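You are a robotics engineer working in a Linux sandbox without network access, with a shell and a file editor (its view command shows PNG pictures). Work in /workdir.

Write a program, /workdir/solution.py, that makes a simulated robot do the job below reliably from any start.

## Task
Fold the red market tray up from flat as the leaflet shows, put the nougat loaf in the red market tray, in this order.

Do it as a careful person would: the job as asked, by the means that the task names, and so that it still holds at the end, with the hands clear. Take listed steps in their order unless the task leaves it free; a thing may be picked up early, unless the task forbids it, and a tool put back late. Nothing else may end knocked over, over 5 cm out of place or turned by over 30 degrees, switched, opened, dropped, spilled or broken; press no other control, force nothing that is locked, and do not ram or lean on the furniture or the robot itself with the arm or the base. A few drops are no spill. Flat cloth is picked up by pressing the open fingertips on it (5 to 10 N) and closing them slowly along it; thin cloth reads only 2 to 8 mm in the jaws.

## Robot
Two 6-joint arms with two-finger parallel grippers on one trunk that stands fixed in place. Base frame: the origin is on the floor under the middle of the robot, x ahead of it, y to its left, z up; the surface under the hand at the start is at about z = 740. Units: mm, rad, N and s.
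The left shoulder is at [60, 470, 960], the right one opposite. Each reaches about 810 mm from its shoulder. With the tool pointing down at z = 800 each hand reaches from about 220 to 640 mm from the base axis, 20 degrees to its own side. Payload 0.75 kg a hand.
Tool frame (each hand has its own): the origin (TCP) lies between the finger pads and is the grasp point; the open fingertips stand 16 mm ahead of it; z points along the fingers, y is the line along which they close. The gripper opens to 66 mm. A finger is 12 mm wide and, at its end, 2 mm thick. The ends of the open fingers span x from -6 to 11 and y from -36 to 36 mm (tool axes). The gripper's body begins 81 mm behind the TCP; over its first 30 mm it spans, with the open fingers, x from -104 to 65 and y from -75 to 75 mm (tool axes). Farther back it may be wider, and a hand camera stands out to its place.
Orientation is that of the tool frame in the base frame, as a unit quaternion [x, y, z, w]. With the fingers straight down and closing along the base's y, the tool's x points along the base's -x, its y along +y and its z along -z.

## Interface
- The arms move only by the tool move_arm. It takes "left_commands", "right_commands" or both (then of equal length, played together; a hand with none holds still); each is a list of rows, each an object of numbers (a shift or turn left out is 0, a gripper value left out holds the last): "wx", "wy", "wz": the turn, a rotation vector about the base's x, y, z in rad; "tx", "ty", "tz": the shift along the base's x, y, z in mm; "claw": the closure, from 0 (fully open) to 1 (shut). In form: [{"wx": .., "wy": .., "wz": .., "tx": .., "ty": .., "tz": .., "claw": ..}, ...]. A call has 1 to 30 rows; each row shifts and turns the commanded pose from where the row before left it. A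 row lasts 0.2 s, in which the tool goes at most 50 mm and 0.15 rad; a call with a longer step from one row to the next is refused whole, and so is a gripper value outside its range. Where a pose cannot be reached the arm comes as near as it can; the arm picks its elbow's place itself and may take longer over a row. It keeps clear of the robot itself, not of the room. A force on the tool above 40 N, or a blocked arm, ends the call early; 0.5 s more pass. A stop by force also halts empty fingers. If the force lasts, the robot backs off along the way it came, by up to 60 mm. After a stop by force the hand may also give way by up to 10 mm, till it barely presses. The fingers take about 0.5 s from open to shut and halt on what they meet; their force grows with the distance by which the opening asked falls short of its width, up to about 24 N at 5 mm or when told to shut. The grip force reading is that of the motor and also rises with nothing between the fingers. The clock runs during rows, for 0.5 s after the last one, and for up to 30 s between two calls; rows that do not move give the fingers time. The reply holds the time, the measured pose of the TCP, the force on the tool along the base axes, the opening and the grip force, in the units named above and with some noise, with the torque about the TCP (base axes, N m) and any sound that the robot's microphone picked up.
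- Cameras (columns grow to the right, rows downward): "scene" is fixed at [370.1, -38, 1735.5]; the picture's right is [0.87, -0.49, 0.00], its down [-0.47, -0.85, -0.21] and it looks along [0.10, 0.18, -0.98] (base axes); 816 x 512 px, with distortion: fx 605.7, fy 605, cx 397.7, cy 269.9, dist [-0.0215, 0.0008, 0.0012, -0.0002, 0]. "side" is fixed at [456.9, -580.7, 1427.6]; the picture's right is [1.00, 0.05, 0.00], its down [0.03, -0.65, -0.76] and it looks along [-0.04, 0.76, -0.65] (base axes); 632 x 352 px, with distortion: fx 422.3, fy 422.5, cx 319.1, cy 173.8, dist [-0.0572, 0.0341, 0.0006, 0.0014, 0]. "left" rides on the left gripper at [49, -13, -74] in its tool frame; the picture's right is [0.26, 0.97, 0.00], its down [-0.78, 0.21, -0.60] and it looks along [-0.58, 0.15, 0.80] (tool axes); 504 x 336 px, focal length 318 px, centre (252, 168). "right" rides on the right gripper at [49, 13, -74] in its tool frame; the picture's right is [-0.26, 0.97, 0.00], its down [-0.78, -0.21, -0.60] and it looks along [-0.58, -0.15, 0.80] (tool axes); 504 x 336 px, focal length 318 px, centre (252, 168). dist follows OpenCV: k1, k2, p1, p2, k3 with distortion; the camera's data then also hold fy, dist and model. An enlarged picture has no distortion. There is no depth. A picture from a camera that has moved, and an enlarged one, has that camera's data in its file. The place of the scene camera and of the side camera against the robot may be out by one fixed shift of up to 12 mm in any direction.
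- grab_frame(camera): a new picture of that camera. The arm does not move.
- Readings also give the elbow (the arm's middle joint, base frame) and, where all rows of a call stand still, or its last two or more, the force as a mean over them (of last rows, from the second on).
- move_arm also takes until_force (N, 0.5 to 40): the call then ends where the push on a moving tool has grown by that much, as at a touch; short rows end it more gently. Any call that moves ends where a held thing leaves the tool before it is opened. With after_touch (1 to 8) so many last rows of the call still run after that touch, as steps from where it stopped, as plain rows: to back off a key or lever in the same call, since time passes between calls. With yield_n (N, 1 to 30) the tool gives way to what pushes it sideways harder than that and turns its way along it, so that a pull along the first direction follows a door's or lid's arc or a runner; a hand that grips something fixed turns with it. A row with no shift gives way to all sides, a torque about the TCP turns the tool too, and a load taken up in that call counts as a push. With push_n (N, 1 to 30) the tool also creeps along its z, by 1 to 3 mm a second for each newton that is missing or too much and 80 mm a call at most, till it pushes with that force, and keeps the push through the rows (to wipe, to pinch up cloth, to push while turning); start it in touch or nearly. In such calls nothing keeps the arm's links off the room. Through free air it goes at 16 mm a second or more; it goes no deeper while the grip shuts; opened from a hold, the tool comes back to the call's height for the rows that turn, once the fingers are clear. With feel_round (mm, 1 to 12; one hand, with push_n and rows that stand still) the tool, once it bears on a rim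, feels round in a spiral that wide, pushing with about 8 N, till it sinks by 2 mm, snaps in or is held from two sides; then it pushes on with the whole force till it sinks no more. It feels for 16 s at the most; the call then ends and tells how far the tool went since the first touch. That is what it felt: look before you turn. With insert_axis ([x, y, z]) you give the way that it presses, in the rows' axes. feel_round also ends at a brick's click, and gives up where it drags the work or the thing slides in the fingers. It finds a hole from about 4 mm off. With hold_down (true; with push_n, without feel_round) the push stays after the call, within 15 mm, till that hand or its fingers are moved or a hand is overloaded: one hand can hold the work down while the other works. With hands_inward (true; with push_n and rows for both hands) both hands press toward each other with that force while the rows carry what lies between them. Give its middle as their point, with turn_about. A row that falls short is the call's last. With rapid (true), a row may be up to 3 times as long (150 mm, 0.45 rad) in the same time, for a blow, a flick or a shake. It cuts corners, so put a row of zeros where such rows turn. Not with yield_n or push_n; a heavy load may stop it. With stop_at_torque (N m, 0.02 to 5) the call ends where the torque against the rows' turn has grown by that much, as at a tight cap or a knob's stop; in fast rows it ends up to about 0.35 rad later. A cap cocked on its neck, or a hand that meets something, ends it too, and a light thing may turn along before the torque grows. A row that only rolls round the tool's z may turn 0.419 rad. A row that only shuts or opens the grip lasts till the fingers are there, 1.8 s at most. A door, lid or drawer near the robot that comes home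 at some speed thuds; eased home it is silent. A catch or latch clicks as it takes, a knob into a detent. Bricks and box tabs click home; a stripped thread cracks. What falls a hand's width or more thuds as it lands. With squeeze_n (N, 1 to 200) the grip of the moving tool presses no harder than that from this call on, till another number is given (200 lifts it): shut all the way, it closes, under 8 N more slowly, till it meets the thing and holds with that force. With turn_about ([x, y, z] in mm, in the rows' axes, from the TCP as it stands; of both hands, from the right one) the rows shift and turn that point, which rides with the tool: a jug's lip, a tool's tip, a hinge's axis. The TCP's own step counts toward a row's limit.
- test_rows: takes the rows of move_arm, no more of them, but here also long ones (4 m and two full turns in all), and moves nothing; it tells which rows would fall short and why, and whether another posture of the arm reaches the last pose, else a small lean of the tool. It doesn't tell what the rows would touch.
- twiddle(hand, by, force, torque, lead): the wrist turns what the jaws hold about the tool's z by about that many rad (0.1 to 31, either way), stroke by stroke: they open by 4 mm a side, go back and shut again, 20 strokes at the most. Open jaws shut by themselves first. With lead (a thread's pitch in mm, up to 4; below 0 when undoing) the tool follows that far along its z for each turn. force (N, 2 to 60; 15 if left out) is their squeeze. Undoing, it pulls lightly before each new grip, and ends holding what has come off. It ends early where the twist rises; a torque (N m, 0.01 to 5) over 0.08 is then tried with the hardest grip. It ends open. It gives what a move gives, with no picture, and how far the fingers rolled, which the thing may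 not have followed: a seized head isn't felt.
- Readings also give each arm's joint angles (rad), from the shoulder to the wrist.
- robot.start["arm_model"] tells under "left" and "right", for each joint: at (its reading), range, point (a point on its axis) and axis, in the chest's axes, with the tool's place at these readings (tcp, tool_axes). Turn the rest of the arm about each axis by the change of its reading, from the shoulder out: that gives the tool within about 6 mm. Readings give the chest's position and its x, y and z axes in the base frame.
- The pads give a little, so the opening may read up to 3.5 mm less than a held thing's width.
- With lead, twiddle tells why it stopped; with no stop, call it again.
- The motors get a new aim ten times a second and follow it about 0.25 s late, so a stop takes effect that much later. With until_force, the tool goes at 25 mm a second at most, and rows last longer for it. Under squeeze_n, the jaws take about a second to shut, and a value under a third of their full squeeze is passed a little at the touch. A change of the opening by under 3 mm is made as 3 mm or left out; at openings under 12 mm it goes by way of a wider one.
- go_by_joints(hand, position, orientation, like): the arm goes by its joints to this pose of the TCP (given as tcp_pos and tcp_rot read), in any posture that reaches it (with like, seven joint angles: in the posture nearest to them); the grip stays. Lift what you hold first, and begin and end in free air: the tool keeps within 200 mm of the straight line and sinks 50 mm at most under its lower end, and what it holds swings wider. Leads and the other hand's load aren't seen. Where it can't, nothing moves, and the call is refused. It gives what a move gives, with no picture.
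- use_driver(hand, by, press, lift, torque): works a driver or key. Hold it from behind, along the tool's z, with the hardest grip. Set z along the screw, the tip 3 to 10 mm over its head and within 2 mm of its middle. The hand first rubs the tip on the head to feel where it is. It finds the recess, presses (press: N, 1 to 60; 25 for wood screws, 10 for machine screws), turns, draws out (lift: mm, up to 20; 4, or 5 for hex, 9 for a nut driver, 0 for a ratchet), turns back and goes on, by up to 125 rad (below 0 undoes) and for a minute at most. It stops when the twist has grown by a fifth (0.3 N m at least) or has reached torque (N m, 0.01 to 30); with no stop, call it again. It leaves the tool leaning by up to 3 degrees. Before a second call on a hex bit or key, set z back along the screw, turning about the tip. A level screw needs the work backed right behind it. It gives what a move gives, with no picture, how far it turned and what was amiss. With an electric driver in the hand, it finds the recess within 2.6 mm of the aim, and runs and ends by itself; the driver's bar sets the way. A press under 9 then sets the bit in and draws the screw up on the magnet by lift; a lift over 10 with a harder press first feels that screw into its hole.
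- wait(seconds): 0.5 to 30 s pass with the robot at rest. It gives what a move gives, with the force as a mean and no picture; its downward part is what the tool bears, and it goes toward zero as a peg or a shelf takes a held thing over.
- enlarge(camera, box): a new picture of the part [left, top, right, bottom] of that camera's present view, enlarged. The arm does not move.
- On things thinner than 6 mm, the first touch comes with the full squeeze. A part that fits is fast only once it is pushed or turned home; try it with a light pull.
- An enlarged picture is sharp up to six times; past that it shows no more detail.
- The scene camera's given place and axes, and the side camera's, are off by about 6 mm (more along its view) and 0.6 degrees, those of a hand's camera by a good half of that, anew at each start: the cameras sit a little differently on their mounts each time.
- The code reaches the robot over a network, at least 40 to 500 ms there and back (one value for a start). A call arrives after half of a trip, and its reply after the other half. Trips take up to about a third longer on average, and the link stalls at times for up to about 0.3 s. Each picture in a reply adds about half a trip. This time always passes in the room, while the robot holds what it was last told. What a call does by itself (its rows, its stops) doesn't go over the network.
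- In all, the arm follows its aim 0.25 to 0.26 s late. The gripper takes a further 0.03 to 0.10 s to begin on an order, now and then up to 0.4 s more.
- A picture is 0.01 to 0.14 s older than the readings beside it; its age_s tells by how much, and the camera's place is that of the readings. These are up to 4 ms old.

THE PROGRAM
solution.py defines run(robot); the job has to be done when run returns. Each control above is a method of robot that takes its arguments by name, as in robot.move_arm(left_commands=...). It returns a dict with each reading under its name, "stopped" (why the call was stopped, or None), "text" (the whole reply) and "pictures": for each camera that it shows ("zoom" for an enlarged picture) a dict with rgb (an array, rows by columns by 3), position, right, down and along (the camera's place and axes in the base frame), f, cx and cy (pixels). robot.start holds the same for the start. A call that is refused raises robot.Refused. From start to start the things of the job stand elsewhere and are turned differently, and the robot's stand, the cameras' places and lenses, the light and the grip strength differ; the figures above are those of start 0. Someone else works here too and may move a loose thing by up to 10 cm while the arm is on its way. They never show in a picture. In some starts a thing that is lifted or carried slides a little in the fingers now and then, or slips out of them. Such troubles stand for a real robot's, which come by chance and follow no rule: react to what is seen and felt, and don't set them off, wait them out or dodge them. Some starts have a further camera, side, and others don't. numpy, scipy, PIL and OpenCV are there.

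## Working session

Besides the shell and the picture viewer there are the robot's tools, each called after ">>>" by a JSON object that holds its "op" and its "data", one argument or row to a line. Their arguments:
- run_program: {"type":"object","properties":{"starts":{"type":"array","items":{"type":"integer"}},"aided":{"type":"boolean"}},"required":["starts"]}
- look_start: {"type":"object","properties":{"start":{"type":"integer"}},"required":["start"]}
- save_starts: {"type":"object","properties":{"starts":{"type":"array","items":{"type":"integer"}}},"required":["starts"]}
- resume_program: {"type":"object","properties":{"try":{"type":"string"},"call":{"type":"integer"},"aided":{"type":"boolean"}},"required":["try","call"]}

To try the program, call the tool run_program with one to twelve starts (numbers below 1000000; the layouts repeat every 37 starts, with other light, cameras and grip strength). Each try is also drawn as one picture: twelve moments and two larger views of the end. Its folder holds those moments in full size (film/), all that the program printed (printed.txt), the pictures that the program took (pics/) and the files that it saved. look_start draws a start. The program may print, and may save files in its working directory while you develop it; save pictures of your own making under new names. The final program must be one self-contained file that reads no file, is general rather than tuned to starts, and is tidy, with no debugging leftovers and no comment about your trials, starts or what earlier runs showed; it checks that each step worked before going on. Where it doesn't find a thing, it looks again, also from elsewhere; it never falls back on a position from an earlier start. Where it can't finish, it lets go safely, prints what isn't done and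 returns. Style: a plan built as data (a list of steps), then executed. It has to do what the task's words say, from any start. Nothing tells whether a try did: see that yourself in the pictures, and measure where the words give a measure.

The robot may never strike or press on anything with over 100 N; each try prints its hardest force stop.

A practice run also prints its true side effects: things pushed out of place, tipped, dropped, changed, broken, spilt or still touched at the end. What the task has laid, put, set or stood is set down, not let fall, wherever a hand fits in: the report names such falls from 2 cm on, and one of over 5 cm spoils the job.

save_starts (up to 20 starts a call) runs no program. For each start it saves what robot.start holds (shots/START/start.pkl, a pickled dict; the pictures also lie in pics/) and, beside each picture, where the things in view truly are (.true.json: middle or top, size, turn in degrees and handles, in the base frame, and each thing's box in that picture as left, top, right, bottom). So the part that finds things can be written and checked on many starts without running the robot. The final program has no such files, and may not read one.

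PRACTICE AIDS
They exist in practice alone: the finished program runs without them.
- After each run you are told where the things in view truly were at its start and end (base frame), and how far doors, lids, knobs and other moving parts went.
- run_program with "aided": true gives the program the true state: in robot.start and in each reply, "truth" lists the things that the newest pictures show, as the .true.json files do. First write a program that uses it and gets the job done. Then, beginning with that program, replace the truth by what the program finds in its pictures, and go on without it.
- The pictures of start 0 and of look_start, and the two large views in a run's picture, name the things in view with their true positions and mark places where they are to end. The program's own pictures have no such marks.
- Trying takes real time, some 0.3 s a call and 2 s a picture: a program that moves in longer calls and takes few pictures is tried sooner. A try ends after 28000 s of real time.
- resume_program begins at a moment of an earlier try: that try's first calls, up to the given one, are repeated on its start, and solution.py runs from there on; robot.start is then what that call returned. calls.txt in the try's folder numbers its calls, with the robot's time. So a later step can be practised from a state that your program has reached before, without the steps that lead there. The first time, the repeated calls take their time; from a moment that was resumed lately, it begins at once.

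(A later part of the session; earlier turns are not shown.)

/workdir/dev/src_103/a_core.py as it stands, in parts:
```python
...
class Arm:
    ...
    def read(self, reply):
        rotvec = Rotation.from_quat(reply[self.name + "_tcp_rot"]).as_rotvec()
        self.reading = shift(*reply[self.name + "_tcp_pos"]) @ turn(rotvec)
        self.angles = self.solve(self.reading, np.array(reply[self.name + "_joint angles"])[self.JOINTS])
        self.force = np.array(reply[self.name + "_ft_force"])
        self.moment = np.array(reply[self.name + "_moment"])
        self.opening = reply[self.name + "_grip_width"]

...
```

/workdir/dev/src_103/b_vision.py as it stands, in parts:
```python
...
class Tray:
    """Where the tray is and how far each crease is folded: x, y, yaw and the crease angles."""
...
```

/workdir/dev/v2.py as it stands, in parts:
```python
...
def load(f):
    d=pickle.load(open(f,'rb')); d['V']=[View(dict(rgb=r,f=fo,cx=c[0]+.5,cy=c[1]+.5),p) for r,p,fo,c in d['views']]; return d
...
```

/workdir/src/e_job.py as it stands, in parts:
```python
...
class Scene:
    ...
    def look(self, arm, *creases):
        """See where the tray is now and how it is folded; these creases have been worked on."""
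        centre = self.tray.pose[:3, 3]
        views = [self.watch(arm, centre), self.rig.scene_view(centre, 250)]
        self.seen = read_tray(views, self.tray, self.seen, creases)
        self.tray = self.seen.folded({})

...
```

```bash
cd /workdir && cat src/b_vision.py; python3 dev/mont.py 103_start2435 left,zoom 4 400 -16:
```

```text
# ---------------------------------------------------------------- pictures

def camera_pose(picture):
    axes = np.transpose([picture["right"], picture["down"], picture["along"]])
    return shift(*picture["position"]) @ turn(Rotation.from_matrix(axes).as_rotvec())


class View:
    """A picture without distortion, its camera, and what is card and what is table in it."""

    def __init__(self, picture, pose):
        self.pose = pose
        self.focal = picture["f"]
        self.centre = vec(picture["cx"], picture["cy"]) - 0.5
        self.rgb = picture["rgb"].astype(np.float32)
        red, green, blue = np.moveaxis(self.rgb, 2, 0)
        self.redness = red - (green + blue) / 2
        reddish = self.redness > 0.35 * red + 8
        self.table = np.percentile(green[~reddish], 80)
        self.light = green / self.table
        grey = np.median(self.rgb[~reddish & (np.abs(self.light - 1) < 0.15)], axis=0)
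        red, green, blue = np.moveaxis(cv2.blur(self.rgb, (3, 3)) / grey, 2, 0)
        self.card = reddish & (green - blue < 0.23 * (red - blue))         # the floor tiles are browner
        self.evidence = np.where(self.card, 1, -1.0 * (self.light > 0.55)).astype(np.float32)

    def project(self, points, pose=None):
        local = carry(inverse(self.pose if pose is None else pose), points)
        return self.centre + self.focal * local[..., :2] / np.maximum(local[..., 2:], 1)

    def sample(self, image, pixels):
        return map_coordinates(image, [pixels[..., 1], pixels[..., 0]], order=1, cval=np.nan)


# ---------------------------------------------------------------- the tray

# The tray's frame lies on the table under the middle of the floor, x along the tray.
CARD = 2.0                          # thickness
HALF_LENGTH, HALF_WIDTH = 90.5, 52.0
HEIGHT = 47.0
EAR_CREASE, TOP_CREASE, INNER_CREASE, FLAP_END = 88.5, 137.5, 142.0, 188.1

Panel = namedtuple("Panel", "parent crease outward corners")


def blank_panels():
    """The panels of the flat blank. Ends are numbered by the sign of x, sides by that of y."""
    def mirrored(half):
        return [(x, y) for x, y in half] + [(x, -y) for x, y in reversed(half)]

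    panels = {"floor": Panel(None, None, None, np.array(mirrored([(-90.5, 52), (90.5, 52)])))}
    for side in (1, -1):
        corners = np.array([(-88.7, 52), (88.7, 52), (88.7, 99.1), (-88.7, 99.1)]) * (1, side)
        panels["wall", side] = Panel("floor", vec(0, side * HALF_WIDTH, 1), vec(0, side, 0), corners)
        for end in (1, -1):
            corners = np.array([(88.5, 54), (133.4, 54), (136.4, 57), (136.4, 81.5), (111, 96), (88.5, 97.5)])
            panels["ear", end, side] = Panel(("wall", side), vec(end * EAR_CREASE, 0, 1), vec(end, 0, 0),
                                             corners * (end, side))
    for end in (1, -1):
        parent = "floor"
        for name, half in (("outer", [(HALF_LENGTH, 53), (138.5, 53)]),
                           ("top", [(TOP_CREASE, 50), (INNER_CREASE, 49.8)]),
                           ("inner", [(INNER_CREASE, 49.8), (FLAP_END, 46.8)])):
            panels[name, end] = Panel(parent, vec(end * half[0][0], 0, 1), vec(end, 0, 0),
                                      np.array(mirrored(half)) * (end, 1))
            parent = name, end
    return panels


def flap(end):
    """The three creases of the flap that is rolled up into an end wall."""
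    return [(name, end) for name in ("outer", "top", "inner")]


def ears_at(end):
    return [("ear", end, side) for side in (1, -1)]


def rim_samples(corners, spacing=4.0):
    """Points along the edges of a panel, on its two faces, and the direction of the edge."""
    points, directions = [], []
    for a, b in zip(corners, np.roll(corners, -1, axis=0)):
        length = np.linalg.norm(b - a)
        for t in np.arange(3, length - 2, spacing) / length:
            x, y = a + (b - a) * t
            if not (abs(x) > FLAP_END - 0.1 and 15 < abs(y) < 40):      # the tabs stand out here
                points.append([(x, y, 0.1), (x, y, CARD - 0.1)])
                directions.append((*(b - a) / length, 0))
    return np.array(points), np.array(directions)


PANELS = blank_panels()
CREASES = [name for name in PANELS if name != "floor"]
WALLS = [("wall", side) for side in (1, -1)]
RIMS = {name: rim_samples(panel.corners) for name, panel in PANELS.items()}


class Tray:
    """Where the tray is and how far each crease is folded: x, y, yaw and the crease angles."""

    def __init__(self, values):
        self.values = np.array(values, float)

    def __getitem__(self, crease):
        return self.values[3 + CREASES.index(crease)]

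    def __setitem__(self, crease, angle):
        self.values[3 + CREASES.index(crease)] = angle

    @property
    def place(self):
        return self.values[:3]

    @property
    def pose(self):
        return on_table(self.place)

    def moved(self, place):
        return Tray([*place, *self.values[3:]])

    def placed(self):
        """For each panel, the pose that takes its points from the flat blank to the base frame."""
        poses = {"floor": self.pose}
        for name, angle in zip(CREASES, self.values[3:]):
            parent, crease, outward, _ = PANELS[name]
            fold = turn(vec(outward[1], -outward[0], 0) * np.radians(angle))
            poses[name] = poses[parent] @ shift(*crease) @ fold @ shift(*-crease)
        return poses

    def folded(self, angles):
        """The tray with some of its creases at other angles."""
        return Tray([*self.values[:3], *(angles.get(name, self[name]) for name in CREASES)])

    def crease(self, name, along=0.0):
        """A frame on a crease, so far along the tray's x or y: its y points to the parent panel."""
        parent, point, outward, _ = PANELS[name]
        point = point + along * np.abs(outward[[1, 0, 2]])
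        return self.placed()[parent] @ shift(*point) @ rot_z(np.degrees(np.arctan2(outward[0], -outward[1])))

    def rim(self):
        poses = self.placed()
        return (np.concatenate([carry(poses[name], RIMS[name][0]) for name in PANELS]),
                np.concatenate([RIMS[name][1] @ poses[name][:3, :3].T for name in PANELS]))

    def silhouette(self, project, shape):
        mask = np.zeros(shape, np.uint8)
        for name, pose in self.placed().items():
            corners = [(x, y, z) for x, y in PANELS[name].corners for z in (0, CARD)]
            pixels = np.clip(project(carry(pose, corners)), -4000, 4000)
            cv2.fillConvexPoly(mask, cv2.convexHull(np.int32(pixels * 8)), 1, shift=3)
        return mask


def match_outline(view, pose, tray, reach):
    """Pair points on the tray's outline with the card's edge, looked for within reach pixels."""
    points, directions = tray.rim()
    pixels = view.project(points, pose)
    along = view.project(points[:, 0] + directions, pose) - pixels[:, 0]
    normals = along[:, ::-1] * (1, -1) / (np.linalg.norm(along, axis=1)[:, None] + 1e-9)
    mask = tray.silhouette(lambda p: view.project(p, pose), view.card.shape).astype(np.float32)
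    middle, half = pixels.mean(axis=1), np.abs(np.sum((pixels[:, 1] - pixels[:, 0]) * normals, axis=1)) / 2
    ahead, behind = (view.sample(mask, middle + normals * sign * (half + 3)[:, None]) for sign in (1, -1))
    normals *= np.where(ahead < 0.1, 1, -1)[:, None]
    index = np.flatnonzero((ahead < 0.1) & (behind > 0.9) | (behind < 0.1) & (ahead > 0.9))
    normals = normals[index]
    face = np.argmax(np.sum(pixels[index] * normals[:, None], axis=2), axis=1)
    pixels = pixels[index, face]

    steps = np.arange(-reach - 4, reach + 7)
    lines = pixels[:, None] + normals[:, None] * steps[:, None]
    redness, light = view.sample(view.redness, lines), view.sample(view.light, lines)
    card = view.sample(view.card.astype(np.float32), lines)
    i = np.arange(3, len(steps) - 6)
    level = (redness[:, i - 3] + redness[:, i + 4]) / 2
    edge = ((redness[:, i] >= level) & (redness[:, i + 1] < level) & (card[:, i - 3] > 0.9)
            & (redness[:, i + 4] < 0.35 * redness[:, i - 3]) & (light[:, i + 5] > 0.55))
    offsets = np.where(edge, steps[i] + (redness[:, i] - level) / (redness[:, i] - redness[:, i + 1] + 1e-6), 1e3)
    offsets = offsets[np.arange(len(index)), np.abs(offsets).argmin(axis=1)]
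    found = np.abs(offsets) <= reach
    return index[found], face[found], normals[found], (pixels + normals * offsets[:, None])[found]


Fit = namedtuple("Fit", "tray cameras covariance count")


def fit_outline(views, tray, doubt, camera_doubt, reaches):
    """Fit the tray's values, and a step of each camera, to the card's edges in the views.

    The doubts are the standard deviations of the first guess; 0 keeps a value as it is."""
    size = len(tray.values)
    doubt = np.r_[np.broadcast_to(doubt, size), np.tile(np.repeat(camera_doubt, 3), len(views))]
    free = np.flatnonzero(doubt)

    def unpack(x):
        change = np.zeros(len(doubt))
        change[free] = x * doubt[free]
        return Tray(tray.values + change[:size]), change[size:].reshape(-1, 6)

    def misses(x):
        model, steps = unpack(x)
        points = model.rim()[0]
        return np.concatenate([
            np.sum((view.project(points[index, face], displaced(view.pose, step)) - edges) * normals, axis=1)
            for view, step, (index, face, normals, edges) in zip(views, steps, pairs)])

    x = np.zeros(len(free))
    for reach in reaches:
        model, steps = unpack(x)
        pairs = [match_outline(view, displaced(view.pose, step), model, reach) for view, step in zip(views, steps)]
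        scale, miss = max(0.5, reach / 6), misses(x)
        jacobian = np.transpose([(misses(x + 1e-3 * unit) - miss) / 1e-3 for unit in np.eye(len(x))])
        for _ in range(4):
            weight = 0.25 / (scale ** 2 + miss ** 2)
            information = jacobian.T @ (jacobian * weight[:, None]) + np.eye(len(x))
            change = -np.linalg.solve(information, jacobian.T @ (weight * miss) + x)
            x, miss = x + change, miss + jacobian @ change
    covariance = np.zeros((len(doubt), len(doubt)))
    covariance[np.ix_(free, free)] = np.linalg.inv(information) * np.outer(doubt[free], doubt[free])
    return Fit(*unpack(x), covariance, int(np.sum(np.abs(miss) < 1)))


def search_tray(views, tray, yaws, radius=np.inf, cell=4.0):
    """The tray, folded as it is, at the place in a radius where it covers the red best; and how well (up to 1)."""
    xs, ys, half = np.arange(50, 850, cell), np.arange(-500, 650, cell), int(230 / cell)
    table = grid(xs, ys, [TABLE])[:, :, 0]
    evidence = {view: np.nan_to_num(view.sample(view.evidence, view.project(table))) for view in views}

    def cover(view, yaw):
        def shadow(points):
            """Where points appear on the table, in cells from the corner of the template."""
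            eye = view.pose[:3, 3]
            cast = eye + (points - eye) * (TABLE - eye[2]) / (points[:, 2:] - eye[2])
            return (cast[:, :2] - tray.place[:2])[:, ::-1] / cell + half

        template = tray.moved([*tray.place[:2], yaw]).silhouette(shadow, (2 * half + 1,) * 2)
        return cv2.filter2D(evidence[view], -1, template / np.float32(template.sum()), borderType=cv2.BORDER_CONSTANT)

    scores = np.array([np.mean([cover(view, yaw) for view in views], axis=0) for yaw in yaws])
    scores[:, np.linalg.norm(table[..., :2] - tray.place[:2], axis=-1) > radius] = -1
    k, i, j = np.unravel_index(scores.argmax(), scores.shape)
    return tray.moved([xs[i], ys[j], yaws[k]]), scores.max()


def read_tray(views, expected, before, creases):
    """The tray as the views show it.

    These creases have been worked on: they may be as expected, as they were before, or in between."""
    doubt = np.r_[6, 6, 3, [15 if name in creases else 2 for name in CREASES]]
    changed = any(abs(expected[name] - before[name]) > 15 for name in creases)
    found, radius = [], 150 + math.dist(expected.place[:2], before.place[:2])
    for share in (0, 0.5, 1) if changed else (0,):
        guess = expected.folded({name: expected[name] + share * (before[name] - expected[name]) for name in creases})
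        guess, _ = search_tray(views, guess, guess.place[2] + np.arange(-40, 41, 4), radius)
        tray = fit_outline(views, guess, doubt, (1, 0.002), (16, 12, 8, 5, 3, 3)).tray
        cover = sum(view.evidence[tray.silhouette(view.project, view.card.shape) > 0].sum() for view in views)
        found.append((cover * (1 - 0.004 * share), tray))
    return max(found, key=lambda entry: entry[0])[1]


# ---------------------------------------------------------------- calibration

Sight = namedtuple("Sight", "arm angles camera weight")


def sight_of(arm, view, blank):
    """The pose of a hand's camera against the flat blank, or None where too little of it shows."""
    fit = fit_outline([view], blank, 0, (15, 0.07), (60, 45, 30, 20, 12, 8, 5, 3, 3))
    if fit.count < 50:
        return None
    floor = np.diag(vec(0.2, 0.2, 0.2, 0.001, 0.001, 0.001) ** 2)
    weight = np.linalg.cholesky(np.linalg.inv(fit.covariance[-6:, -6:] / 4 + floor)).T
    return Sight(arm, arm.angles, inverse(blank.pose) @ displaced(view.pose, fit.cameras[0]),
                 weight @ np.kron(np.eye(2), blank.pose[:3, :3]))


def calibrate(arms, blank, sights):
    """Fit the arms' joint zeros and camera mounts to sights of the blank; gives its place and the misfit."""
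    doubt = np.r_[np.tile(np.r_[np.radians(vec(1, 1, 1, 2, 2, 2)), 5, 5, 5, [0.007] * 3], len(arms)), 15, 15, 2]

    def unpack(x):
        changes, slip = np.split(x * doubt, [-3])
        return ({arm: (change[:6], displaced(arm.mount, change[6:]))
                 for arm, change in zip(arms, changes.reshape(-1, 12))}, blank.place + slip)

    def misses(x):
        hands, place = unpack(x)
        to_blank, found = inverse(on_table(place)), [x]
        for arm, angles, camera, weight in sights:
            zero, mount = hands[arm]
            found.append(weight @ difference(to_blank @ arm.forward(angles + zero)[0] @ mount, camera))
        return np.concatenate(found)

    result = least_squares(misses, np.zeros(len(doubt)), loss="soft_l1", f_scale=2.5, max_nfev=15)
    hands, place = unpack(result.x)
    for arm in arms:
        arm.zero, arm.mount = hands[arm]
        arm.aim = arm.tool
    return place, np.sqrt(np.mean(result.fun[len(doubt):] ** 2))
/workdir/runs/103_start2435/ 16
```

View /workdir/dev/a.png

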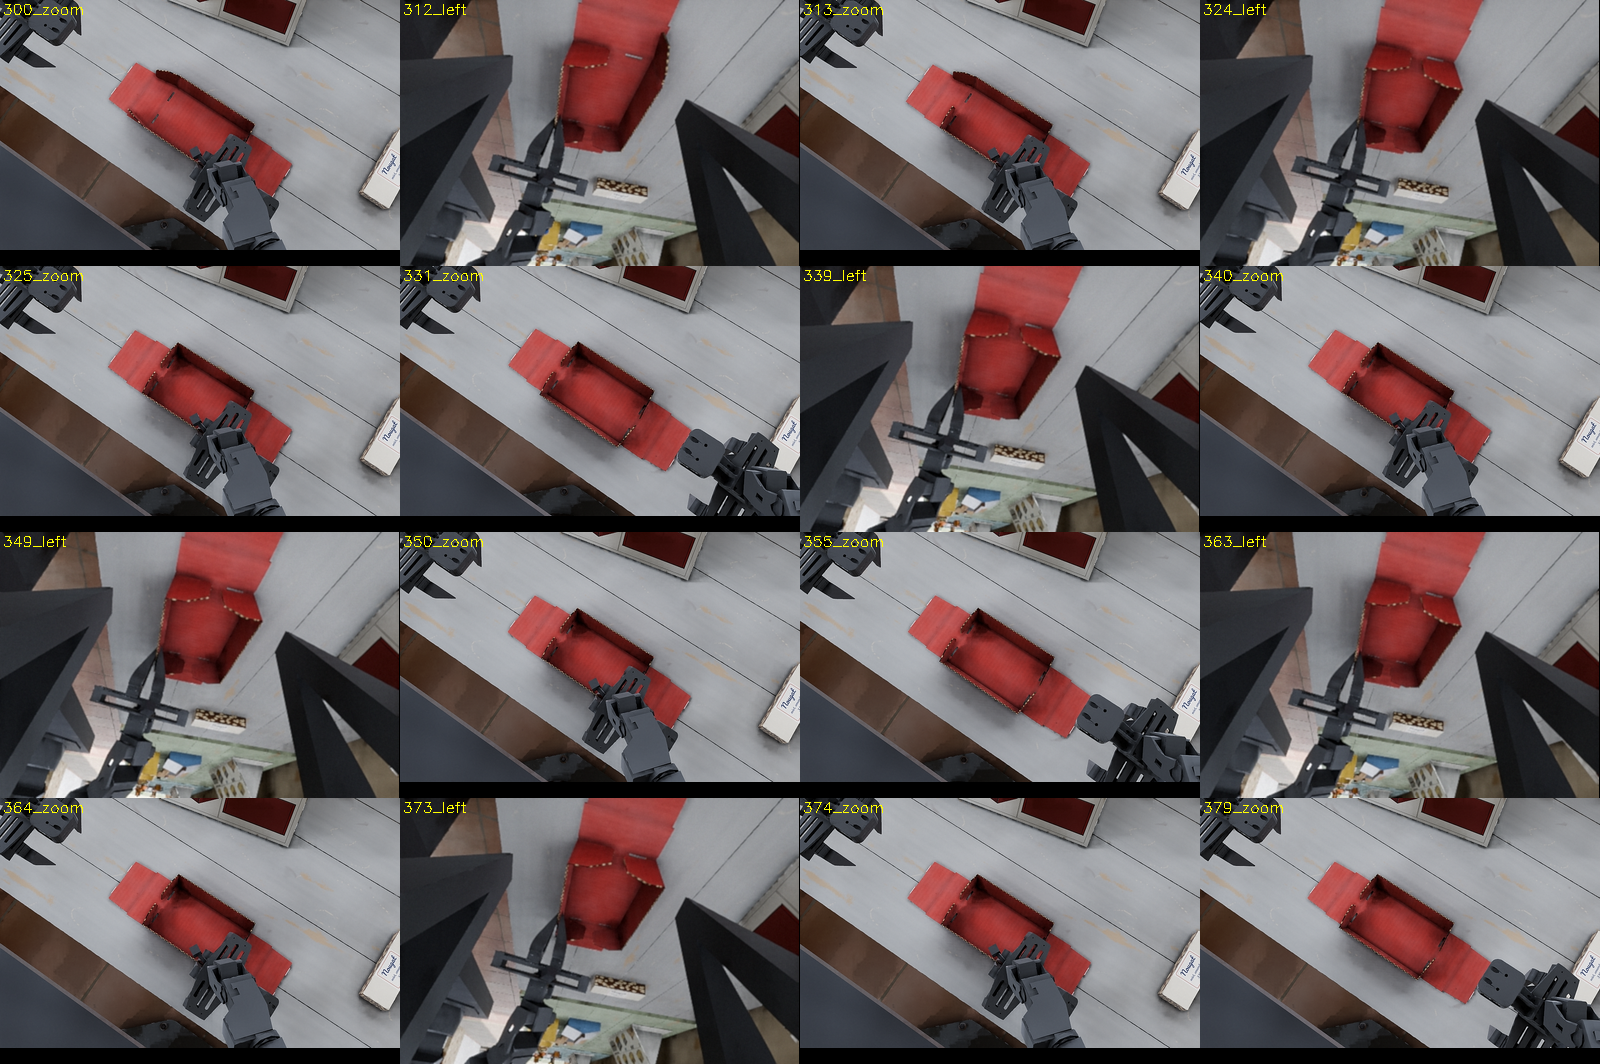

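```bash
cd /workdir && cp solution.py dev/final_103.py && cat dev/mk.py | head -60; python3 dev/mk.py 'play(job)'; grep -n "stop" runs/103_start2269/calls.txt runs/103_start2313/calls.txt | head
```

```text
"""mk.py 'code of run' [RUN STATE]"""
import sys,glob,pickle,zlib,base64,re,os,numpy as np
open('/workdir/solution.py','w').write('def run(robot): pass\n')
os.chdir('/workdir'); src=''.join(open(f).read() for f in sorted(glob.glob('src/[a-y]_*.py')))+open('dev/dbg.py').read(); st='STATE=None\n'
if len(sys.argv)>2:
    d=sorted(glob.glob('runs/'+sys.argv[2]+'/'+sys.argv[3]+'.state') or glob.glob('runs/'+sys.argv[2]+'*/'+sys.argv[3]+'.state'))[-1]; k=int(re.search(r'start(\d+)',d).group(1)); s0=pickle.load(open(f'shots/{k}/start.pkl','rb'))
    for c in s0['pictures'].values(): c['rgb']=c['rgb'].shape
    s=open(d).read(); st='inf=np.inf\nSTATE='+s+'\nSTART0='+repr(base64.b64encode(zlib.compress(pickle.dumps(s0))))+'\n'; print(d,eval(s,dict(inf=0,np=np))['calls'])
a=sys.argv[1]
body=open('dev/'+a+'.py').read() if os.path.exists('dev/'+a+'.py') else 'def run(robot):\n    global CHEAT\n    job=begin(robot); '+a+'\n'
out=src+st+body; compile(out,'s','exec'); open('solution.py','w').write(out)
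```

>>> {"op": "run_program", "data": {
  "starts": [2435,2269,2313],
  "aided": true
}}

```text
start 2435: the program ran to its end; ended at 1176 s after 469 calls; force stops 0; side effects: none; picture: runs/104_start2435/film.png
truly, at the start (base frame, mm): red market tray middle [476.0, 214.0, 741.0], turned 108.0 degrees; nougat loaf middle [420.0, -169.0, 757.0], turned 17.0 degrees; red market tray inside top [472.0, 213.0, 742.0], turned 108.0 degrees; red market tray right inner wall middle [425.0, 372.0, 741.0], turned to -0.0 degrees (shut 90.0, open 0.0); red market tray right wall top middle [433.0, 348.0, 741.0], turned to -0.0 degrees (shut 90.0, open 0.0); red market tray right outer wall middle [441.0, 323.0, 741.0], turned to 0.0 degrees (shut 90.0, open 0.0); red market tray right back ear middle [372.0, 297.0, 741.0], turned to 0.0 degrees (shut 90.0, open 0.0); red market tray right front ear middle [513.0, 342.0, 741.0], turned to 0.0 degrees (shut 90.0, open 0.0); red market tray back wall middle [404.0, 191.0, 741.0], turned to -0.0 degrees (shut 90.0, open 0.0); red market tray front wall middle [548.0, 237.0, 741.0], turned to -0.0 degrees (shut 90.0, open 0.0); red market tray left back ear middle [440.0, 86.0, 741.0], turned to 0.0 degrees (shut 90.0, open 0.0); leaflet middle [712.0, 254.0, 873.0], turned -79.0 degrees; red market tray left outer wall middle [511.0, 105.0, 741.0], turned to 0.0 degrees (shut 90.0, open 0.0); red market tray left inner wall middle [527.0, 56.0, 741.0], turned to -0.0 degrees (shut 90.0, open 0.0); red market tray left wall top middle [519.0, 80.0, 741.0], turned to -0.0 degrees (shut 90.0, open 0.0); red market tray left front ear middle [580.0, 131.0, 741.0], turned to -0.0 degrees (shut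 90.0, open 0.0)
truly, at the end (base frame, mm): red market tray middle [394.0, -53.0, 741.0], turned 89.0 degrees; nougat loaf middle [394.0, -60.0, 759.0], turned -91.0 degrees; red market tray inside top [390.0, -53.0, 742.0], turned 89.0 degrees; red market tray left wall top middle [392.0, -142.0, 788.0], turned to 93.5 degrees (shut 90.0, open 0.0); red market tray left back ear middle [363.0, -141.0, 763.0], turned to 89.4 degrees (shut 90.0, open 0.0); red market tray left outer wall middle [392.0, -144.0, 765.0], turned to 89.5 degrees (shut 90.0, open 0.0); red market tray left inner wall middle [392.0, -139.0, 765.0], turned to 86.6 degrees (shut 90.0, open 0.0); red market tray left front ear middle [422.0, -143.0, 763.0], turned to 89.4 degrees (shut 90.0, open 0.0); red market tray back wall middle [342.0, -52.0, 764.0], turned to 90.4 degrees (shut 90.0, open 0.0); red market tray right wall top middle [396.0, 36.0, 788.0], turned to 89.2 degrees (shut 90.0, open 0.0); red market tray right back ear middle [367.0, 36.0, 763.0], turned to 89.4 degrees (shut 90.0, open 0.0); red market tray right outer wall middle [397.0, 38.0, 765.0], turned to 89.4 degrees (shut 90.0, open 0.0); red market tray front wall middle [447.0, -54.0, 764.0], turned to 89.2 degrees (shut 90.0, open 0.0)
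truly, parts that move: red market tray right inner wall turns from 90 (shut) to 0 (open) degrees: -0 at the start, -0 to 119.5 on the way, 90.1 at the end; red market tray right wall top turns from 90 (shut) to 0 (open) degrees: -0 at the start, -0 to 133.7 on the way, 89.2 at the end; red market tray right outer wall turns from 90 (shut) to 0 (open) degrees: 0 at the start, -5.9 to 90.5 on the way, 89.4 at the end; red market tray right back ear turns from 90 (shut) to 0 (open) degrees: 0 at the start, 0 to 144.5 on the way, 89.4 at the end; red market tray right front ear turns from 90 (shut) to 0 (open) degrees: 0 at the start, 0 to 144.8 on the way, 89.4 at the end; red market tray back wall turns from 90 (shut) to 0 (open) degrees: -0 at the start, -0 to 130.3 on the way, 90.4 at the end; red market tray front wall turns from 90 (shut) to 0 (open) degrees: -0 at the start, -0.1 to 131.6 on the way, 89.2 at the end; red market tray left back ear turns from 90 (shut) to 0 (open) degrees: 0 at the start, -1.4 to 141.7 on the way, 89.4 at the end
finished @399,-53/90 w+=90 e++=90 e-+=90 w-=90 e+-=90 e--=91 o+=84 t+=65 i+=95 o-=92 t-=83 i-=94

start 2269: the program ran to its end; ended at 1223 s after 442 calls; force stops 0; side effects: none; picture: runs/104_start2269/film.png
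truly, at the start (base frame, mm): red market tray middle [376.0, 142.0, 741.0], turned -114.0 degrees; nougat loaf middle [464.0, -132.0, 757.0], turned -154.0 degrees; red market tray inside top [380.0, 140.0, 742.0], turned -114.0 degrees; red market tray right inner wall middle [308.0, -9.0, 741.0], turned to -0.0 degrees (shut 90.0, open 0.0); red market tray right wall top middle [319.0, 14.0, 741.0], turned to -0.0 degrees (shut 90.0, open 0.0); red market tray right outer wall middle [329.0, 37.0, 741.0], turned to 0.0 degrees (shut 90.0, open 0.0); red market tray right front ear middle [263.0, 71.0, 741.0], turned to 0.0 degrees (shut 90.0, open 0.0); red market tray right back ear middle [398.0, 10.0, 741.0], turned to 0.0 degrees (shut 90.0, open 0.0); red market tray left front ear middle [355.0, 273.0, 741.0], turned to -0.0 degrees (shut 90.0, open 0.0); red market tray front wall middle [307.0, 173.0, 741.0], turned to -0.0 degrees (shut 90.0, open 0.0); red market tray left outer wall middle [424.0, 246.0, 741.0], turned to 0.0 degrees (shut 90.0, open 0.0); red market tray left wall top middle [434.0, 269.0, 741.0], turned to -0.0 degrees (shut 90.0, open 0.0); red market tray left inner wall middle [445.0, 293.0, 741.0], turned to -0.0 degrees (shut 90.0, open 0.0); red market tray left back ear middle [489.0, 212.0, 741.0], turned to 0.0 degrees (shut 90.0, open 0.0); red market tray back wall middle [445.0, 110.0, 741.0], turned to -0.0 degrees (shut 90.0, open 0.0); leaflet middle [722.0, 238.0, 873.0], turned -78.0 degrees
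truly, at the end (base frame, mm): red market tray middle [398.0, -56.0, 741.0], turned -91.0 degrees; nougat loaf middle [399.0, -61.0, 759.0], turned -91.0 degrees; red market tray inside top [402.0, -56.0, 742.0], turned -91.0 degrees; red market tray right wall top middle [397.0, -145.0, 788.0], turned to 90.7 degrees (shut 90.0, open 0.0); red market tray right front ear middle [367.0, -144.0, 763.0], turned to 89.4 degrees (shut 90.0, open 0.0); red market tray right outer wall middle [397.0, -147.0, 765.0], turned to 89.4 degrees (shut 90.0, open 0.0); red market tray right inner wall middle [397.0, -142.0, 765.0], turned to 89.4 degrees (shut 90.0, open 0.0); red market tray right back ear middle [427.0, -145.0, 763.0], turned to 89.4 degrees (shut 90.0, open 0.0); red market tray front wall middle [347.0, -55.0, 765.0], turned to 90.3 degrees (shut 90.0, open 0.0); red market tray left wall top middle [400.0, 33.0, 788.0], turned to 88.9 degrees (shut 90.0, open 0.0); red market tray left front ear middle [370.0, 33.0, 763.0], turned to 89.4 degrees (shut 90.0, open 0.0); red market tray back wall middle [451.0, -57.0, 764.0], turned to 89.2 degrees (shut 90.0, open 0.0)
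truly, parts that move: red market tray right inner wall turns from 90 (shut) to 0 (open) degrees: -0 at the start, -0.8 to 108 on the way, 89.4 at the end; red market tray right wall top turns from 90 (shut) to 0 (open) degrees: -0 at the start, -1.8 to 139.9 on the way, 90.7 at the end; red market tray right outer wall turns from 90 (shut) to 0 (open) degrees: 0 at the start, -11.9 to 90.5 on the way, 89.4 at the end; red market tray right front ear turns from 90 (shut) to 0 (open) degrees: 0 at the start, -1.3 to 142.6 on the way, 89.4 at the end; red market tray right back ear turns from 90 (shut) to 0 (open) degrees: 0 at the start, -0.7 to 145.3 on the way, 89.4 at the end; red market tray left front ear turns from 90 (shut) to 0 (open) degrees: -0 at the start, -0 to 145.4 on the way, 89.4 at the end; red market tray front wall turns from 90 (shut) to 0 (open) degrees: -0 at the start, -0.2 to 130.2 on the way, 90.3 at the end; red market tray left outer wall turns from 90 (shut) to 0 (open) degrees: 0 at the start, -4.2 to 90.6 on the way, 89.4 at the end
finished @399,-56/90 w+=92 e++=90 e-+=90 w-=89 e+-=89 e--=90 o+=88 t+=66 i+=95 o-=91 t-=85 i-=94

start 2313: the program ran to its end; ended at 1233 s after 447 calls; force stops 0; side effects: none; picture: runs/104_start2313/film.png
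truly, at the start (base frame, mm): red market tray middle [459.0, 73.0, 741.0], turned -93.0 degrees; nougat loaf middle [440.0, -218.0, 757.0], turned 73.0 degrees; red market tray inside top [463.0, 73.0, 742.0], turned -93.0 degrees; red market tray right inner wall middle [450.0, -92.0, 741.0], turned to -0.0 degrees (shut 90.0, open 0.0); red market tray right wall top middle [452.0, -67.0, 741.0], turned to -0.0 degrees (shut 90.0, open 0.0); red market tray right front ear middle [379.0, -33.0, 741.0], turned to 0.0 degrees (shut 90.0, open 0.0); red market tray right outer wall middle [453.0, -41.0, 741.0], turned to 0.0 degrees (shut 90.0, open 0.0); red market tray right back ear middle [527.0, -41.0, 741.0], turned to 0.0 degrees (shut 90.0, open 0.0); red market tray front wall middle [384.0, 77.0, 741.0], turned to -0.0 degrees (shut 90.0, open 0.0); red market tray left front ear middle [392.0, 188.0, 741.0], turned to -0.0 degrees (shut 90.0, open 0.0); red market tray left outer wall middle [466.0, 188.0, 741.0], turned to 0.0 degrees (shut 90.0, open 0.0); red market tray left wall top middle [467.0, 213.0, 741.0], turned to -0.0 degrees (shut 90.0, open 0.0); red market tray left inner wall middle [468.0, 239.0, 741.0], turned to -0.0 degrees (shut 90.0, open 0.0); red market tray back wall middle [535.0, 69.0, 741.0], turned to -0.0 degrees (shut 90.0, open 0.0); red market tray left back ear middle [539.0, 180.0, 741.0], turned to 0.0 degrees (shut 90.0, open 0.0); leaflet middle [689.0, 200.0, 873.0], turned -84.0 degrees
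truly, at the end (base frame, mm): red market tray middle [397.0, -17.0, 741.0], turned -91.0 degrees; nougat loaf middle [395.0, -14.0, 759.0], turned 90.0 degrees; red market tray inside top [401.0, -17.0, 742.0], turned -91.0 degrees; red market tray right wall top middle [395.0, -106.0, 788.0], turned to 95.5 degrees (shut 90.0, open 0.0); red market tray right front ear middle [365.0, -105.0, 763.0], turned to 89.5 degrees (shut 90.0, open 0.0); red market tray right outer wall middle [395.0, -108.0, 765.0], turned to 89.5 degrees (shut 90.0, open 0.0); red market tray right inner wall middle [395.0, -103.0, 764.0], turned to 84.7 degrees (shut 90.0, open 0.0); red market tray right back ear middle [425.0, -106.0, 763.0], turned to 89.4 degrees (shut 90.0, open 0.0); red market tray left wall top middle [398.0, 72.0, 788.0], turned to 87.7 degrees (shut 90.0, open 0.0); red market tray left front ear middle [369.0, 72.0, 763.0], turned to 89.5 degrees (shut 90.0, open 0.0); red market tray left outer wall middle [399.0, 74.0, 765.0], turned to 89.4 degrees (shut 90.0, open 0.0); red market tray left inner wall middle [398.0, 69.0, 765.0], turned to 91.5 degrees (shut 90.0, open 0.0); red market tray left back ear middle [428.0, 71.0, 763.0], turned to 89.4 degrees (shut 90.0, open 0.0)
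truly, parts that move: red market tray right inner wall turns from 90 (shut) to 0 (open) degrees: -0 at the start, -1.2 to 106.4 on the way, 84.7 at the end; red market tray right wall top turns from 90 (shut) to 0 (open) degrees: -0 at the start, -2.3 to 129.8 on the way, 95.5 at the end; red market tray right front ear turns from 90 (shut) to 0 (open) degrees: 0 at the start, -1 to 143.8 on the way, 89.5 at the end; red market tray right outer wall turns from 90 (shut) to 0 (open) degrees: 0 at the start, -11.8 to 90.5 on the way, 89.5 at the end; red market tray right back ear turns from 90 (shut) to 0 (open) degrees: 0 at the start, -0.6 to 145.7 on the way, 89.4 at the end; red market tray front wall turns from 90 (shut) to 0 (open) degrees: -0 at the start, -0 to 130.7 on the way, 90.8 at the end; red market tray left front ear turns from 90 (shut) to 0 (open) degrees: -0 at the start, -0 to 142.7 on the way, 89.5 at the end; red market tray left outer wall turns from 90 (shut) to 0 (open) degrees: 0 at the start, -4.3 to 90.6 on the way, 89.4 at the end
finished @400,-13/90 w+=91 e++=89 e-+=90 w-=90 e+-=90 e--=90 o+=88 t+=66 i+=95 o-=93 t-=85 i-=94
```

```bash
cd /workdir && cat dev/dbg.py | head -90; grep -n "e++" runs/104_start2435/log.txt | cut -c1-230 | sed -n 14,50p
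```

```text
import time,pickle,inspect,traceback
np.set_printoptions(precision=1, suppress=True, linewidth=200)
LOG=open('log.txt','w'); T0=time.time(); CHEAT=False
def log(*a): print(*a,file=LOG,flush=True)
def truth(job): return {t['name'].replace('red market tray','').strip():t for t in job.rig.reply.get('truth',[])}
def true_tray(job):
    T=truth(job)
    if '' not in T: return None
    t=T['']; y=job.tray.values[2]; y=y+wrap(t['yaw']-y,180); tr=Tray([*np.array([*t['centre'][:2],y])+getattr(job,'off',0)]+[0]*12); fl=1 if abs(wrap(y-t['yaw']))<90 else -1
    for k in CREASES: tr[k]=np.nan
    for n,x in T.items():
        if 'now' not in x: continue
        e=fl*(1 if 'right' in n else -1); s=fl*(-1 if 'front' in n else 1)
        k=('ear',e,s) if 'ear' in n else ('outer',e) if 'outer' in n else ('top',e) if 'top' in n else ('inner',e) if 'inner' in n else ('wall',s)
        tr[k]=x['now']
    return tr
def nm(k): return k[0][0]+''.join('+-'[i<0] for i in k[1:])
def st(tr): return '@%.0f,%.0f/%.0f '%tuple(tr.values[:3])+' '.join('%s=%.0f'%(nm(k),tr[k]) for k in CREASES if abs(tr[k])>1.5)
def change(job):
    tr=true_tray(job)
    if tr is None: return ''
    old=getattr(job,'_old',Tray([0]*15)); out=[]
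    if np.abs(tr.place-old.place).max()>1.5: out.append('@%.0f,%.0f/%.0f'%tuple(tr.place)); old.values[:3]=tr.place
    for k in CREASES:
        if abs(tr[k]-old[k])>1.5: out.append('%s=%.0f'%(nm(k),tr[k])); old[k]=tr[k]
    lo=truth(job).get('nougat loaf')
    if lo:
        p=np.array([*lo['centre'],lo['yaw']])
        if np.abs(p-getattr(job,'_lo',p*0)).max()>1.5: out.append('loaf%.0f,%.0f,%.0f/%.0f'%tuple(p)+' t%d'%lo['tilt']); job._lo=p
    lf=truth(job).get('leaflet')
    if lf:
        p=np.array([*lf['centre'],lf['yaw']]); job._lf=getattr(job,'_lf',p)
        if np.abs(p-job._lf).max()>1.5: out.append('LEAFLET MOVED %s'%(p-job._lf)); job._lf=p
    job._old=old; tl=truth(job)['']['tilt']
    return ' '.join(out)+(' tilt%d'%tl if tl else '')
def side(job,rad=130,cam='side'):
    if cam not in job.rig.robot.start['pictures']: return
    c=job.rig.robot.start['pictures'][cam]; x,y,z=carry(inverse(camera_pose(c)),job.tray.pose[:3,3]+[0,0,30]); H,W=c['rgb'].shape[:2]; hh=min(rad*c['f']/z,H/2); hw=hh*W/H
    u=np.clip(c['cx']+c['f']*x/z,hw,W-hw); v=np.clip(c['cy']+c['f']*y/z,hh,H-hh); job.rig.take(job.rig.robot.enlarge(camera=cam,box=[int(u-hw),int(v-hh),int(u+hw),int(v+hh)]))
def save(job,name):
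    L=lambda v:None if v is None else np.asarray(v).tolist()
    s=dict(arms={a.name:{k:getattr(a,k).tolist() for k in('zero','slack','mount','command','aim')} for a in job.rig.arms.values()},scene=job.rig.scene_error.tolist(),tray=job.tray.values.tolist(),calls=job.rig.robot.n,clicks=job.rig.clicks,
           room={k:L(v) for k,v in vars(job.room).items()},job={k:v for k,v in vars(job).items() if k in KEEP})
    open(name+'.state','w').write(repr(s)); log('## saved',name,'call',job.rig.robot.n,'real %.0f'%(time.time()-T0),'sim %.0f'%job.rig.robot.t)
KEEP=('misfit','rolled','off','extra')
class Count:
    def __init__(s,r,n=0,start=None): s.r=r; s.n=n; s.t=0; s.start=start or r.start; s.Refused=r.Refused
    def __getattr__(s,k):
        def f(**kw):
            s.n+=1; r=getattr(s.r,k)(**kw); s.t=r.get('time',s.t)
            for l in r['text'].split('\n'):
                if l.strip() and not l.startswith(('time','left_','right_','chest','truth','stops so far','left joints allow','right joints allow')) and (k in('move_arm','wait') or 'heard' in l): log('   TEXT',s.n,l[:150])
            return r
        return f
_move=Rig.move
_take=Rig.take
def _t(s,r): s.reply=r; return _take(s,r)
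Rig.take=_t; Rig.reply={}
def _logged(s,paths,*a,**k):
    ok=_move(s,paths,*a,**k); job=s.job
    names=[f.function for f in inspect.stack(0)[1:5] if f.function not in('<lambda>','carry_out','run')]
    I=inverse(job.tray.pose); out=''
    for arm in paths:
        e=difference(I@arm.tips,I@arm.aim@shift(*TIP))
        out+=' %s e%s r%s F%s w%.1f'%(arm.name[0],e[:3].round().astype(int).tolist(),np.degrees(e[3:]).round().astype(int).tolist(),(I[:3,:3]@arm.force).round().astype(int).tolist(),arm.opening)
    log('  ',s.robot.n,'<'.join(names[:2]),out.replace(', ',','),'|',change(job))
    return ok
Rig.move=_logged
_read=read_tray
def read_tray(views,expected,before,creases):
    job=JOB; tr=_read(views,expected,before,creases); t=true_tray(job)
    pickle.dump(dict(views=[(v.rgb.astype('u1'),v.pose,v.focal,v.centre) for v in views],expected=expected.values,before=before.values,creases=creases,truth=None if t is None else t.values),open('look%03d.pkl'%job.rig.robot.n,'wb'))
    log('LOOK',job.rig.robot.n,st(tr))
    if t is not None:
        d=Tray(np.nan_to_num(tr.values-t.values)); log('   off',d.place,' '.join('%s%+.0f'%(nm(k),d[k]) for k in CREASES if abs(d[k])>3))
        if CHEAT: tr=Tray(np.where(np.isnan(t.values),tr.values,t.values))
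    return tr
class Dev(Job):
    def easiest(s,arm,options):
        o=list(options); r=s.rate(arm,o,np.eye(4)[None])[:,0]; i=np.maximum(r,.75).argmin(); who=inspect.stack(0)[1].function
        if who!='watch' or r[i]>1: log(' *',who,arm.name,'option',i,'strain %.2f'%(r[i]-o[i].handicap))
        return o[i].choice
    def move_tray(s,goal): log(' * to',goal); super().move_tray(goal)
    def survey(s):
        super().survey(); t=true_tray(s); log('SURVEY',st(s.tray),t and s.tray.place-t.place,vars(s.room),'misfit',s.misfit); s.loafoff()
    off=[0,0,0]
    def sights_of_blank(s,arm): r=super().sights_of_blank(arm); log('SIGHTS',arm.name,len(r)); return r
    def loafoff(s):
        t=truth(s).get('nougat loaf')
        if t and s.room.loaf is not None: d=s.room.loaf-[*t['centre'][:2],t['yaw']]; d[2]=wrap(d[2],180); log('LOAF',s.room.loaf,'off',d,'z',t['centre'][2],'tilt',t['tilt'])
198:LOOK 209 @412,-52/90 w+=84 e++=14 w-=77 e+-=9 t+=2 i+=2
208:LOOK 221 @413,-52/90 w+=84 e++=14 e-+=85 w-=77 e+-=9 t+=2 i+=2
218:LOOK 232 @414,-50/90 w+=83 e++=14 e-+=85 w-=77 e+-=9 e--=88 t+=2 i+=2
222:LOOK 237 @412,-49/90 w+=77 e++=13 e-+=85 w-=78 e+-=10 e--=88 t+=2 i+=2
235:LOOK 246 @407,93/90 w+=77 e++=14 e-+=85 w-=78 e+-=11 e--=87 t+=2 i+=2
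244:LOOK 255 @408,90/90 w+=85 e++=14 e-+=85 w-=77 e+-=10 e--=87 t+=2
251:   262 tuck_ears<play  l e[0,-2,0] r[0,0,3] F[-4,-4,1] w1.0 | e++=144
252:   264 release<tuck_ears  l e[1,0,-1] r[0,0,0] F[0,0,-3] w19.9 | @404,93/90 e++=84
254:LOOK 267 @405,92/91 w+=84 e++=75 e-+=85 w-=77 e+-=10 e--=87 t+=2 i+=2
255:   off [ 0.4 -1.   0.6] e++-9
264:LOOK 278 @405,93/91 w+=84 e++=74 e-+=85 w-=78 e+-=88 e--=87 t+=2 i+=2
265:   off [-0.3  0.2  0.7] e++-9 e-++3 e+-+5
268:LOOK 283 @408,93/90 w+=77 e++=75 e-+=85 w-=78 e+-=88 e--=86 t+=2 i+=2
269:   off [1.7 0.2 0.1] e++-9 e-++3 e+-+4
279:LOOK 292 @406,92/90 w+=85 e++=74 e-+=85 w-=78 e+-=87 e--=86 t+=2 i+=2
280:   off [-0.3 -0.6  0.1] e++-9 e-++3 e+-+4
296:   307 crease_end<close_end  l e[3,-4,3] r[-1,0,0] F[5,4,5] w22.4 | e++=90 o+=21 t+=96 i+=8
297:   308 crease_end<close_end  l e[4,-5,1] r[0,0,0] F[5,4,2] w22.4 | e++=122 o+=10 t+=125
298:   309 crease_end<close_end  l e[4,-4,2] r[0,0,0] F[-1,-1,4] w22.4 | e++=132 o+=1 t+=133
299:   311 crease_end<close_end  l e[1,0,-2] r[0,0,0] F[0,-1,-3] w22.0 | e++=84 o+=14 t+=77 i+=2
301:LOOK 314 @407,89/91 w+=84 e++=74 e-+=85 w-=78 e+-=87 e--=85 o+=13 t+=76 i+=4
302:   off [ 0.9 -0.6  0.7] e++-10 e-++3 e+-+4
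308:   318 approach<reach_under  l e[0,-1,0] r[0,0,0] F[1,3,2] w65.5 | e++=105 tilt19
309:   319 reach_under<roll_end  r e[-1,2,-1] r[0,0,0] F[-1,0,12] w0.7 | @407,90/90 w+=84 e++=84
311:   321 follow<roll_end  l e[1,0,-2] r[0,0,0] F[1,0,-5] w65.8 | e++=86 o+=57 tilt3
312:   322 roll_end<roll_end  r e[-1,1,-1] r[0,0,0] F[-6,4,11] w0.7 | w+=92 e++=89 o+=60 tilt1
315:   325 follow<roll_end  l e[3,-4,0] r[0,0,1] F[5,4,4] w65.8 | e++=91 e+-=100 o+=90 t+=68
338:LOOK 347 @413,89/90 w+=92 e++=90 e-+=85 w-=88 e+-=90 e--=85 o+=90 t+=70 i+=94
342:LOOK 352 @415,93/90 w+=92 e++=90 e-+=85 w-=88 e+-=90 e--=85 o+=89 t+=68 i+=94
357:LOOK 361 @393,-51/90 w+=92 e++=90 e-+=85 w-=88 e+-=90 e--=85 o+=89 t+=68 i+=94
366:LOOK 370 @397,-51/90 w+=92 e++=90 e-+=85 w-=88 e+-=90 e--=85 o+=88 t+=67 i+=94
389:LOOK 393 @395,-50/90 w+=91 e++=90 e-+=85 w-=89 e+-=90 e--=85 o+=87 t+=66 i+=94 o-=11 t-=81 i-=7
426:LOOK 427 @396,-53/90 w+=90 e++=90 e-+=90 w-=89 e+-=90 e--=90 o+=84 t+=66 i+=95 o-=93 t-=84 i-=94
430:LOOK 432 @395,-49/90 w+=92 e++=90 e-+=90 w-=91 e+-=90 e--=90 o+=87 t+=66 i+=95 o-=90 t-=83 i-=94
457:LOOK 450 @399,-53/90 w+=90 e++=90 e-+=90 w-=90 e+-=90 e--=91 o+=84 t+=65 i+=95 o-=92 t-=83 i-=94
```

```bash
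cd /workdir && head -3 runs/103_start2269/calls.txt; awk '{print NF}' runs/103_start2269/calls.txt | sort | uniq -c; ls runs/103_start2269 runs/103_start2269/film; cat runs/103_start2435/pics/324_left.json
```

```text
1 7.0 s move_arm
2 7.2 s enlarge
3 7.7 s enlarge
    453 4
runs/103_start2269:
calls.txt
film
film.png
pics
printed.txt
solution.py

runs/103_start2269/film:
00_0s.png
01_56s.png
02_94s.png
03_142s.png
04_218s.png
05_281s.png
06_393s.png
07_508s.png
08_710s.png
09_971s.png
10_1081s.png
11_1255s.png
{"position": [356.2, 394.8, 1004.6], "right": [0.9571, 0.2678, -0.1109], "down": [0.2224, -0.4335, 0.8732], "along": [0.1858, -0.8604, -0.4745], "f": 318.5, "cx": 252.0, "cy": 168.0, "age_s": 0.052}
```

```bash
cd /workdir && cat > dev/earstat.py <<'E'
import glob,pickle,re,sys,os
exec(''.join(open(f).read() for f in sorted(glob.glob('src/[a-b]_*.py'))))
rows=[]
for d in sorted(glob.glob('runs/*')):
    n=int(os.path.basename(d)[:3])
    if n<70 or not os.path.exists(d+'/log.txt'): continue
    L={int(m.group(1)):m.group(2) for m in re.finditer(r'^LOOK (\d+) (.*)$',open(d+'/log.txt').read(),re.M)}
    for f in sorted(glob.glob(d+'/look*.pkl')):
        k=int(re.search(r'look(\d+)',f).group(1)); p=pickle.load(open(f,'rb'))
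        if p['truth'] is None or len(p['creases'])!=1 or p['creases'][0][0]!='ear': continue
        c=p['creases'][0]; nm='e'+''.join('+-'[i<0] for i in c[1:]); m=re.search(re.escape(nm)+r'=(-?\d+)',L.get(k,''))
        rows.append((nm,Tray(p['expected'])[c],Tray(p['truth'])[c],float(m.group(1)) if m else 0,f))
for nm in ('e++','e+-','e-+','e--'):
    r=np.array([x[1:4] for x in rows if x[0]==nm]); print(nm,len(r),'true',np.nanpercentile(r[:,1],[0,2,50,100]),'read',np.percentile(r[:,2],[0,2,10,50,90,100]))
for x in rows:
    if x[3]<76 or x[2]<78: print(x)
E
python3 dev/earstat.py
```

```text
e++ 55 true [81.1   82.108 83.4   84.9  ] read [71.  72.  75.8 80.  86.  89. ]
e+- 55 true [83.4 83.5 84.1 85.2] read [80.   81.08 83.4  86.   88.   90.  ]
e-+ 62 true [-1.2   -1.078 83.3   85.8  ] read [-2.   0.  82.1 85.  87.  89. ]
e-- 64 true [-1.3   -0.874 84.35  86.3  ] read [ 0.   0.  81.3 88.  90.  92. ]
('e++', np.float64(85.0), np.float64(82.9), 72.0, 'runs/071_start1/look232.pkl')
('e++', np.float64(85.0), np.float64(82.2), 75.0, 'runs/077_start15/look240.pkl')
('e-+', np.float64(-1.364282802789707), np.float64(-1.2), 0, 'runs/077_start18/look274.pkl')
('e--', np.float64(85.0), np.float64(-0.7), 0, 'runs/077_start18/look286.pkl')
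('e-+', np.float64(-1.1218302090699743), np.float64(-1.0), -2.0, 'runs/077_start19/look382.pkl')
('e--', np.float64(-0.6643096100824365), np.float64(-0.8), 0, 'runs/077_start19/look390.pkl')
('e-+', np.float64(-0.3807835892110231), np.float64(-1.1), 0, 'runs/077_start28/look211.pkl')
('e--', np.float64(16.109891646795155), np.float64(15.2), 16.0, 'runs/077_start28/look219.pkl')
('e--', np.float64(17.23926172376431), np.float64(15.7), 17.0, 'runs/077_start28/look286.pkl')
('e-+', np.float64(0.8153773420377861), np.float64(0.1), 0, 'runs/077_start6/look434.pkl')
('e--', np.float64(-1.0604997309006665), np.float64(-1.3), 0, 'runs/077_start6/look442.pkl')
('e-+', np.float64(85.0), np.float64(76.0), 82.0, 'runs/077_start6/look502.pkl')
('e--', np.float64(-0.2834199652806144), np.float64(-0.9), 0, 'runs/077_start6/look510.pkl')
('e++', np.float64(85.0), np.float64(82.5), 72.0, 'runs/080_start12/look244.pkl')
('e++', np.float64(85.0), np.float64(82.6), 71.0, 'runs/081_start1364/look237.pkl')
('e++', np.float64(85.0), np.float64(84.5), 75.0, 'runs/104_start2269/look241.pkl')
('e++', np.float64(85.0), np.float64(83.8), 75.0, 'runs/104_start2435/look267.pkl')
```

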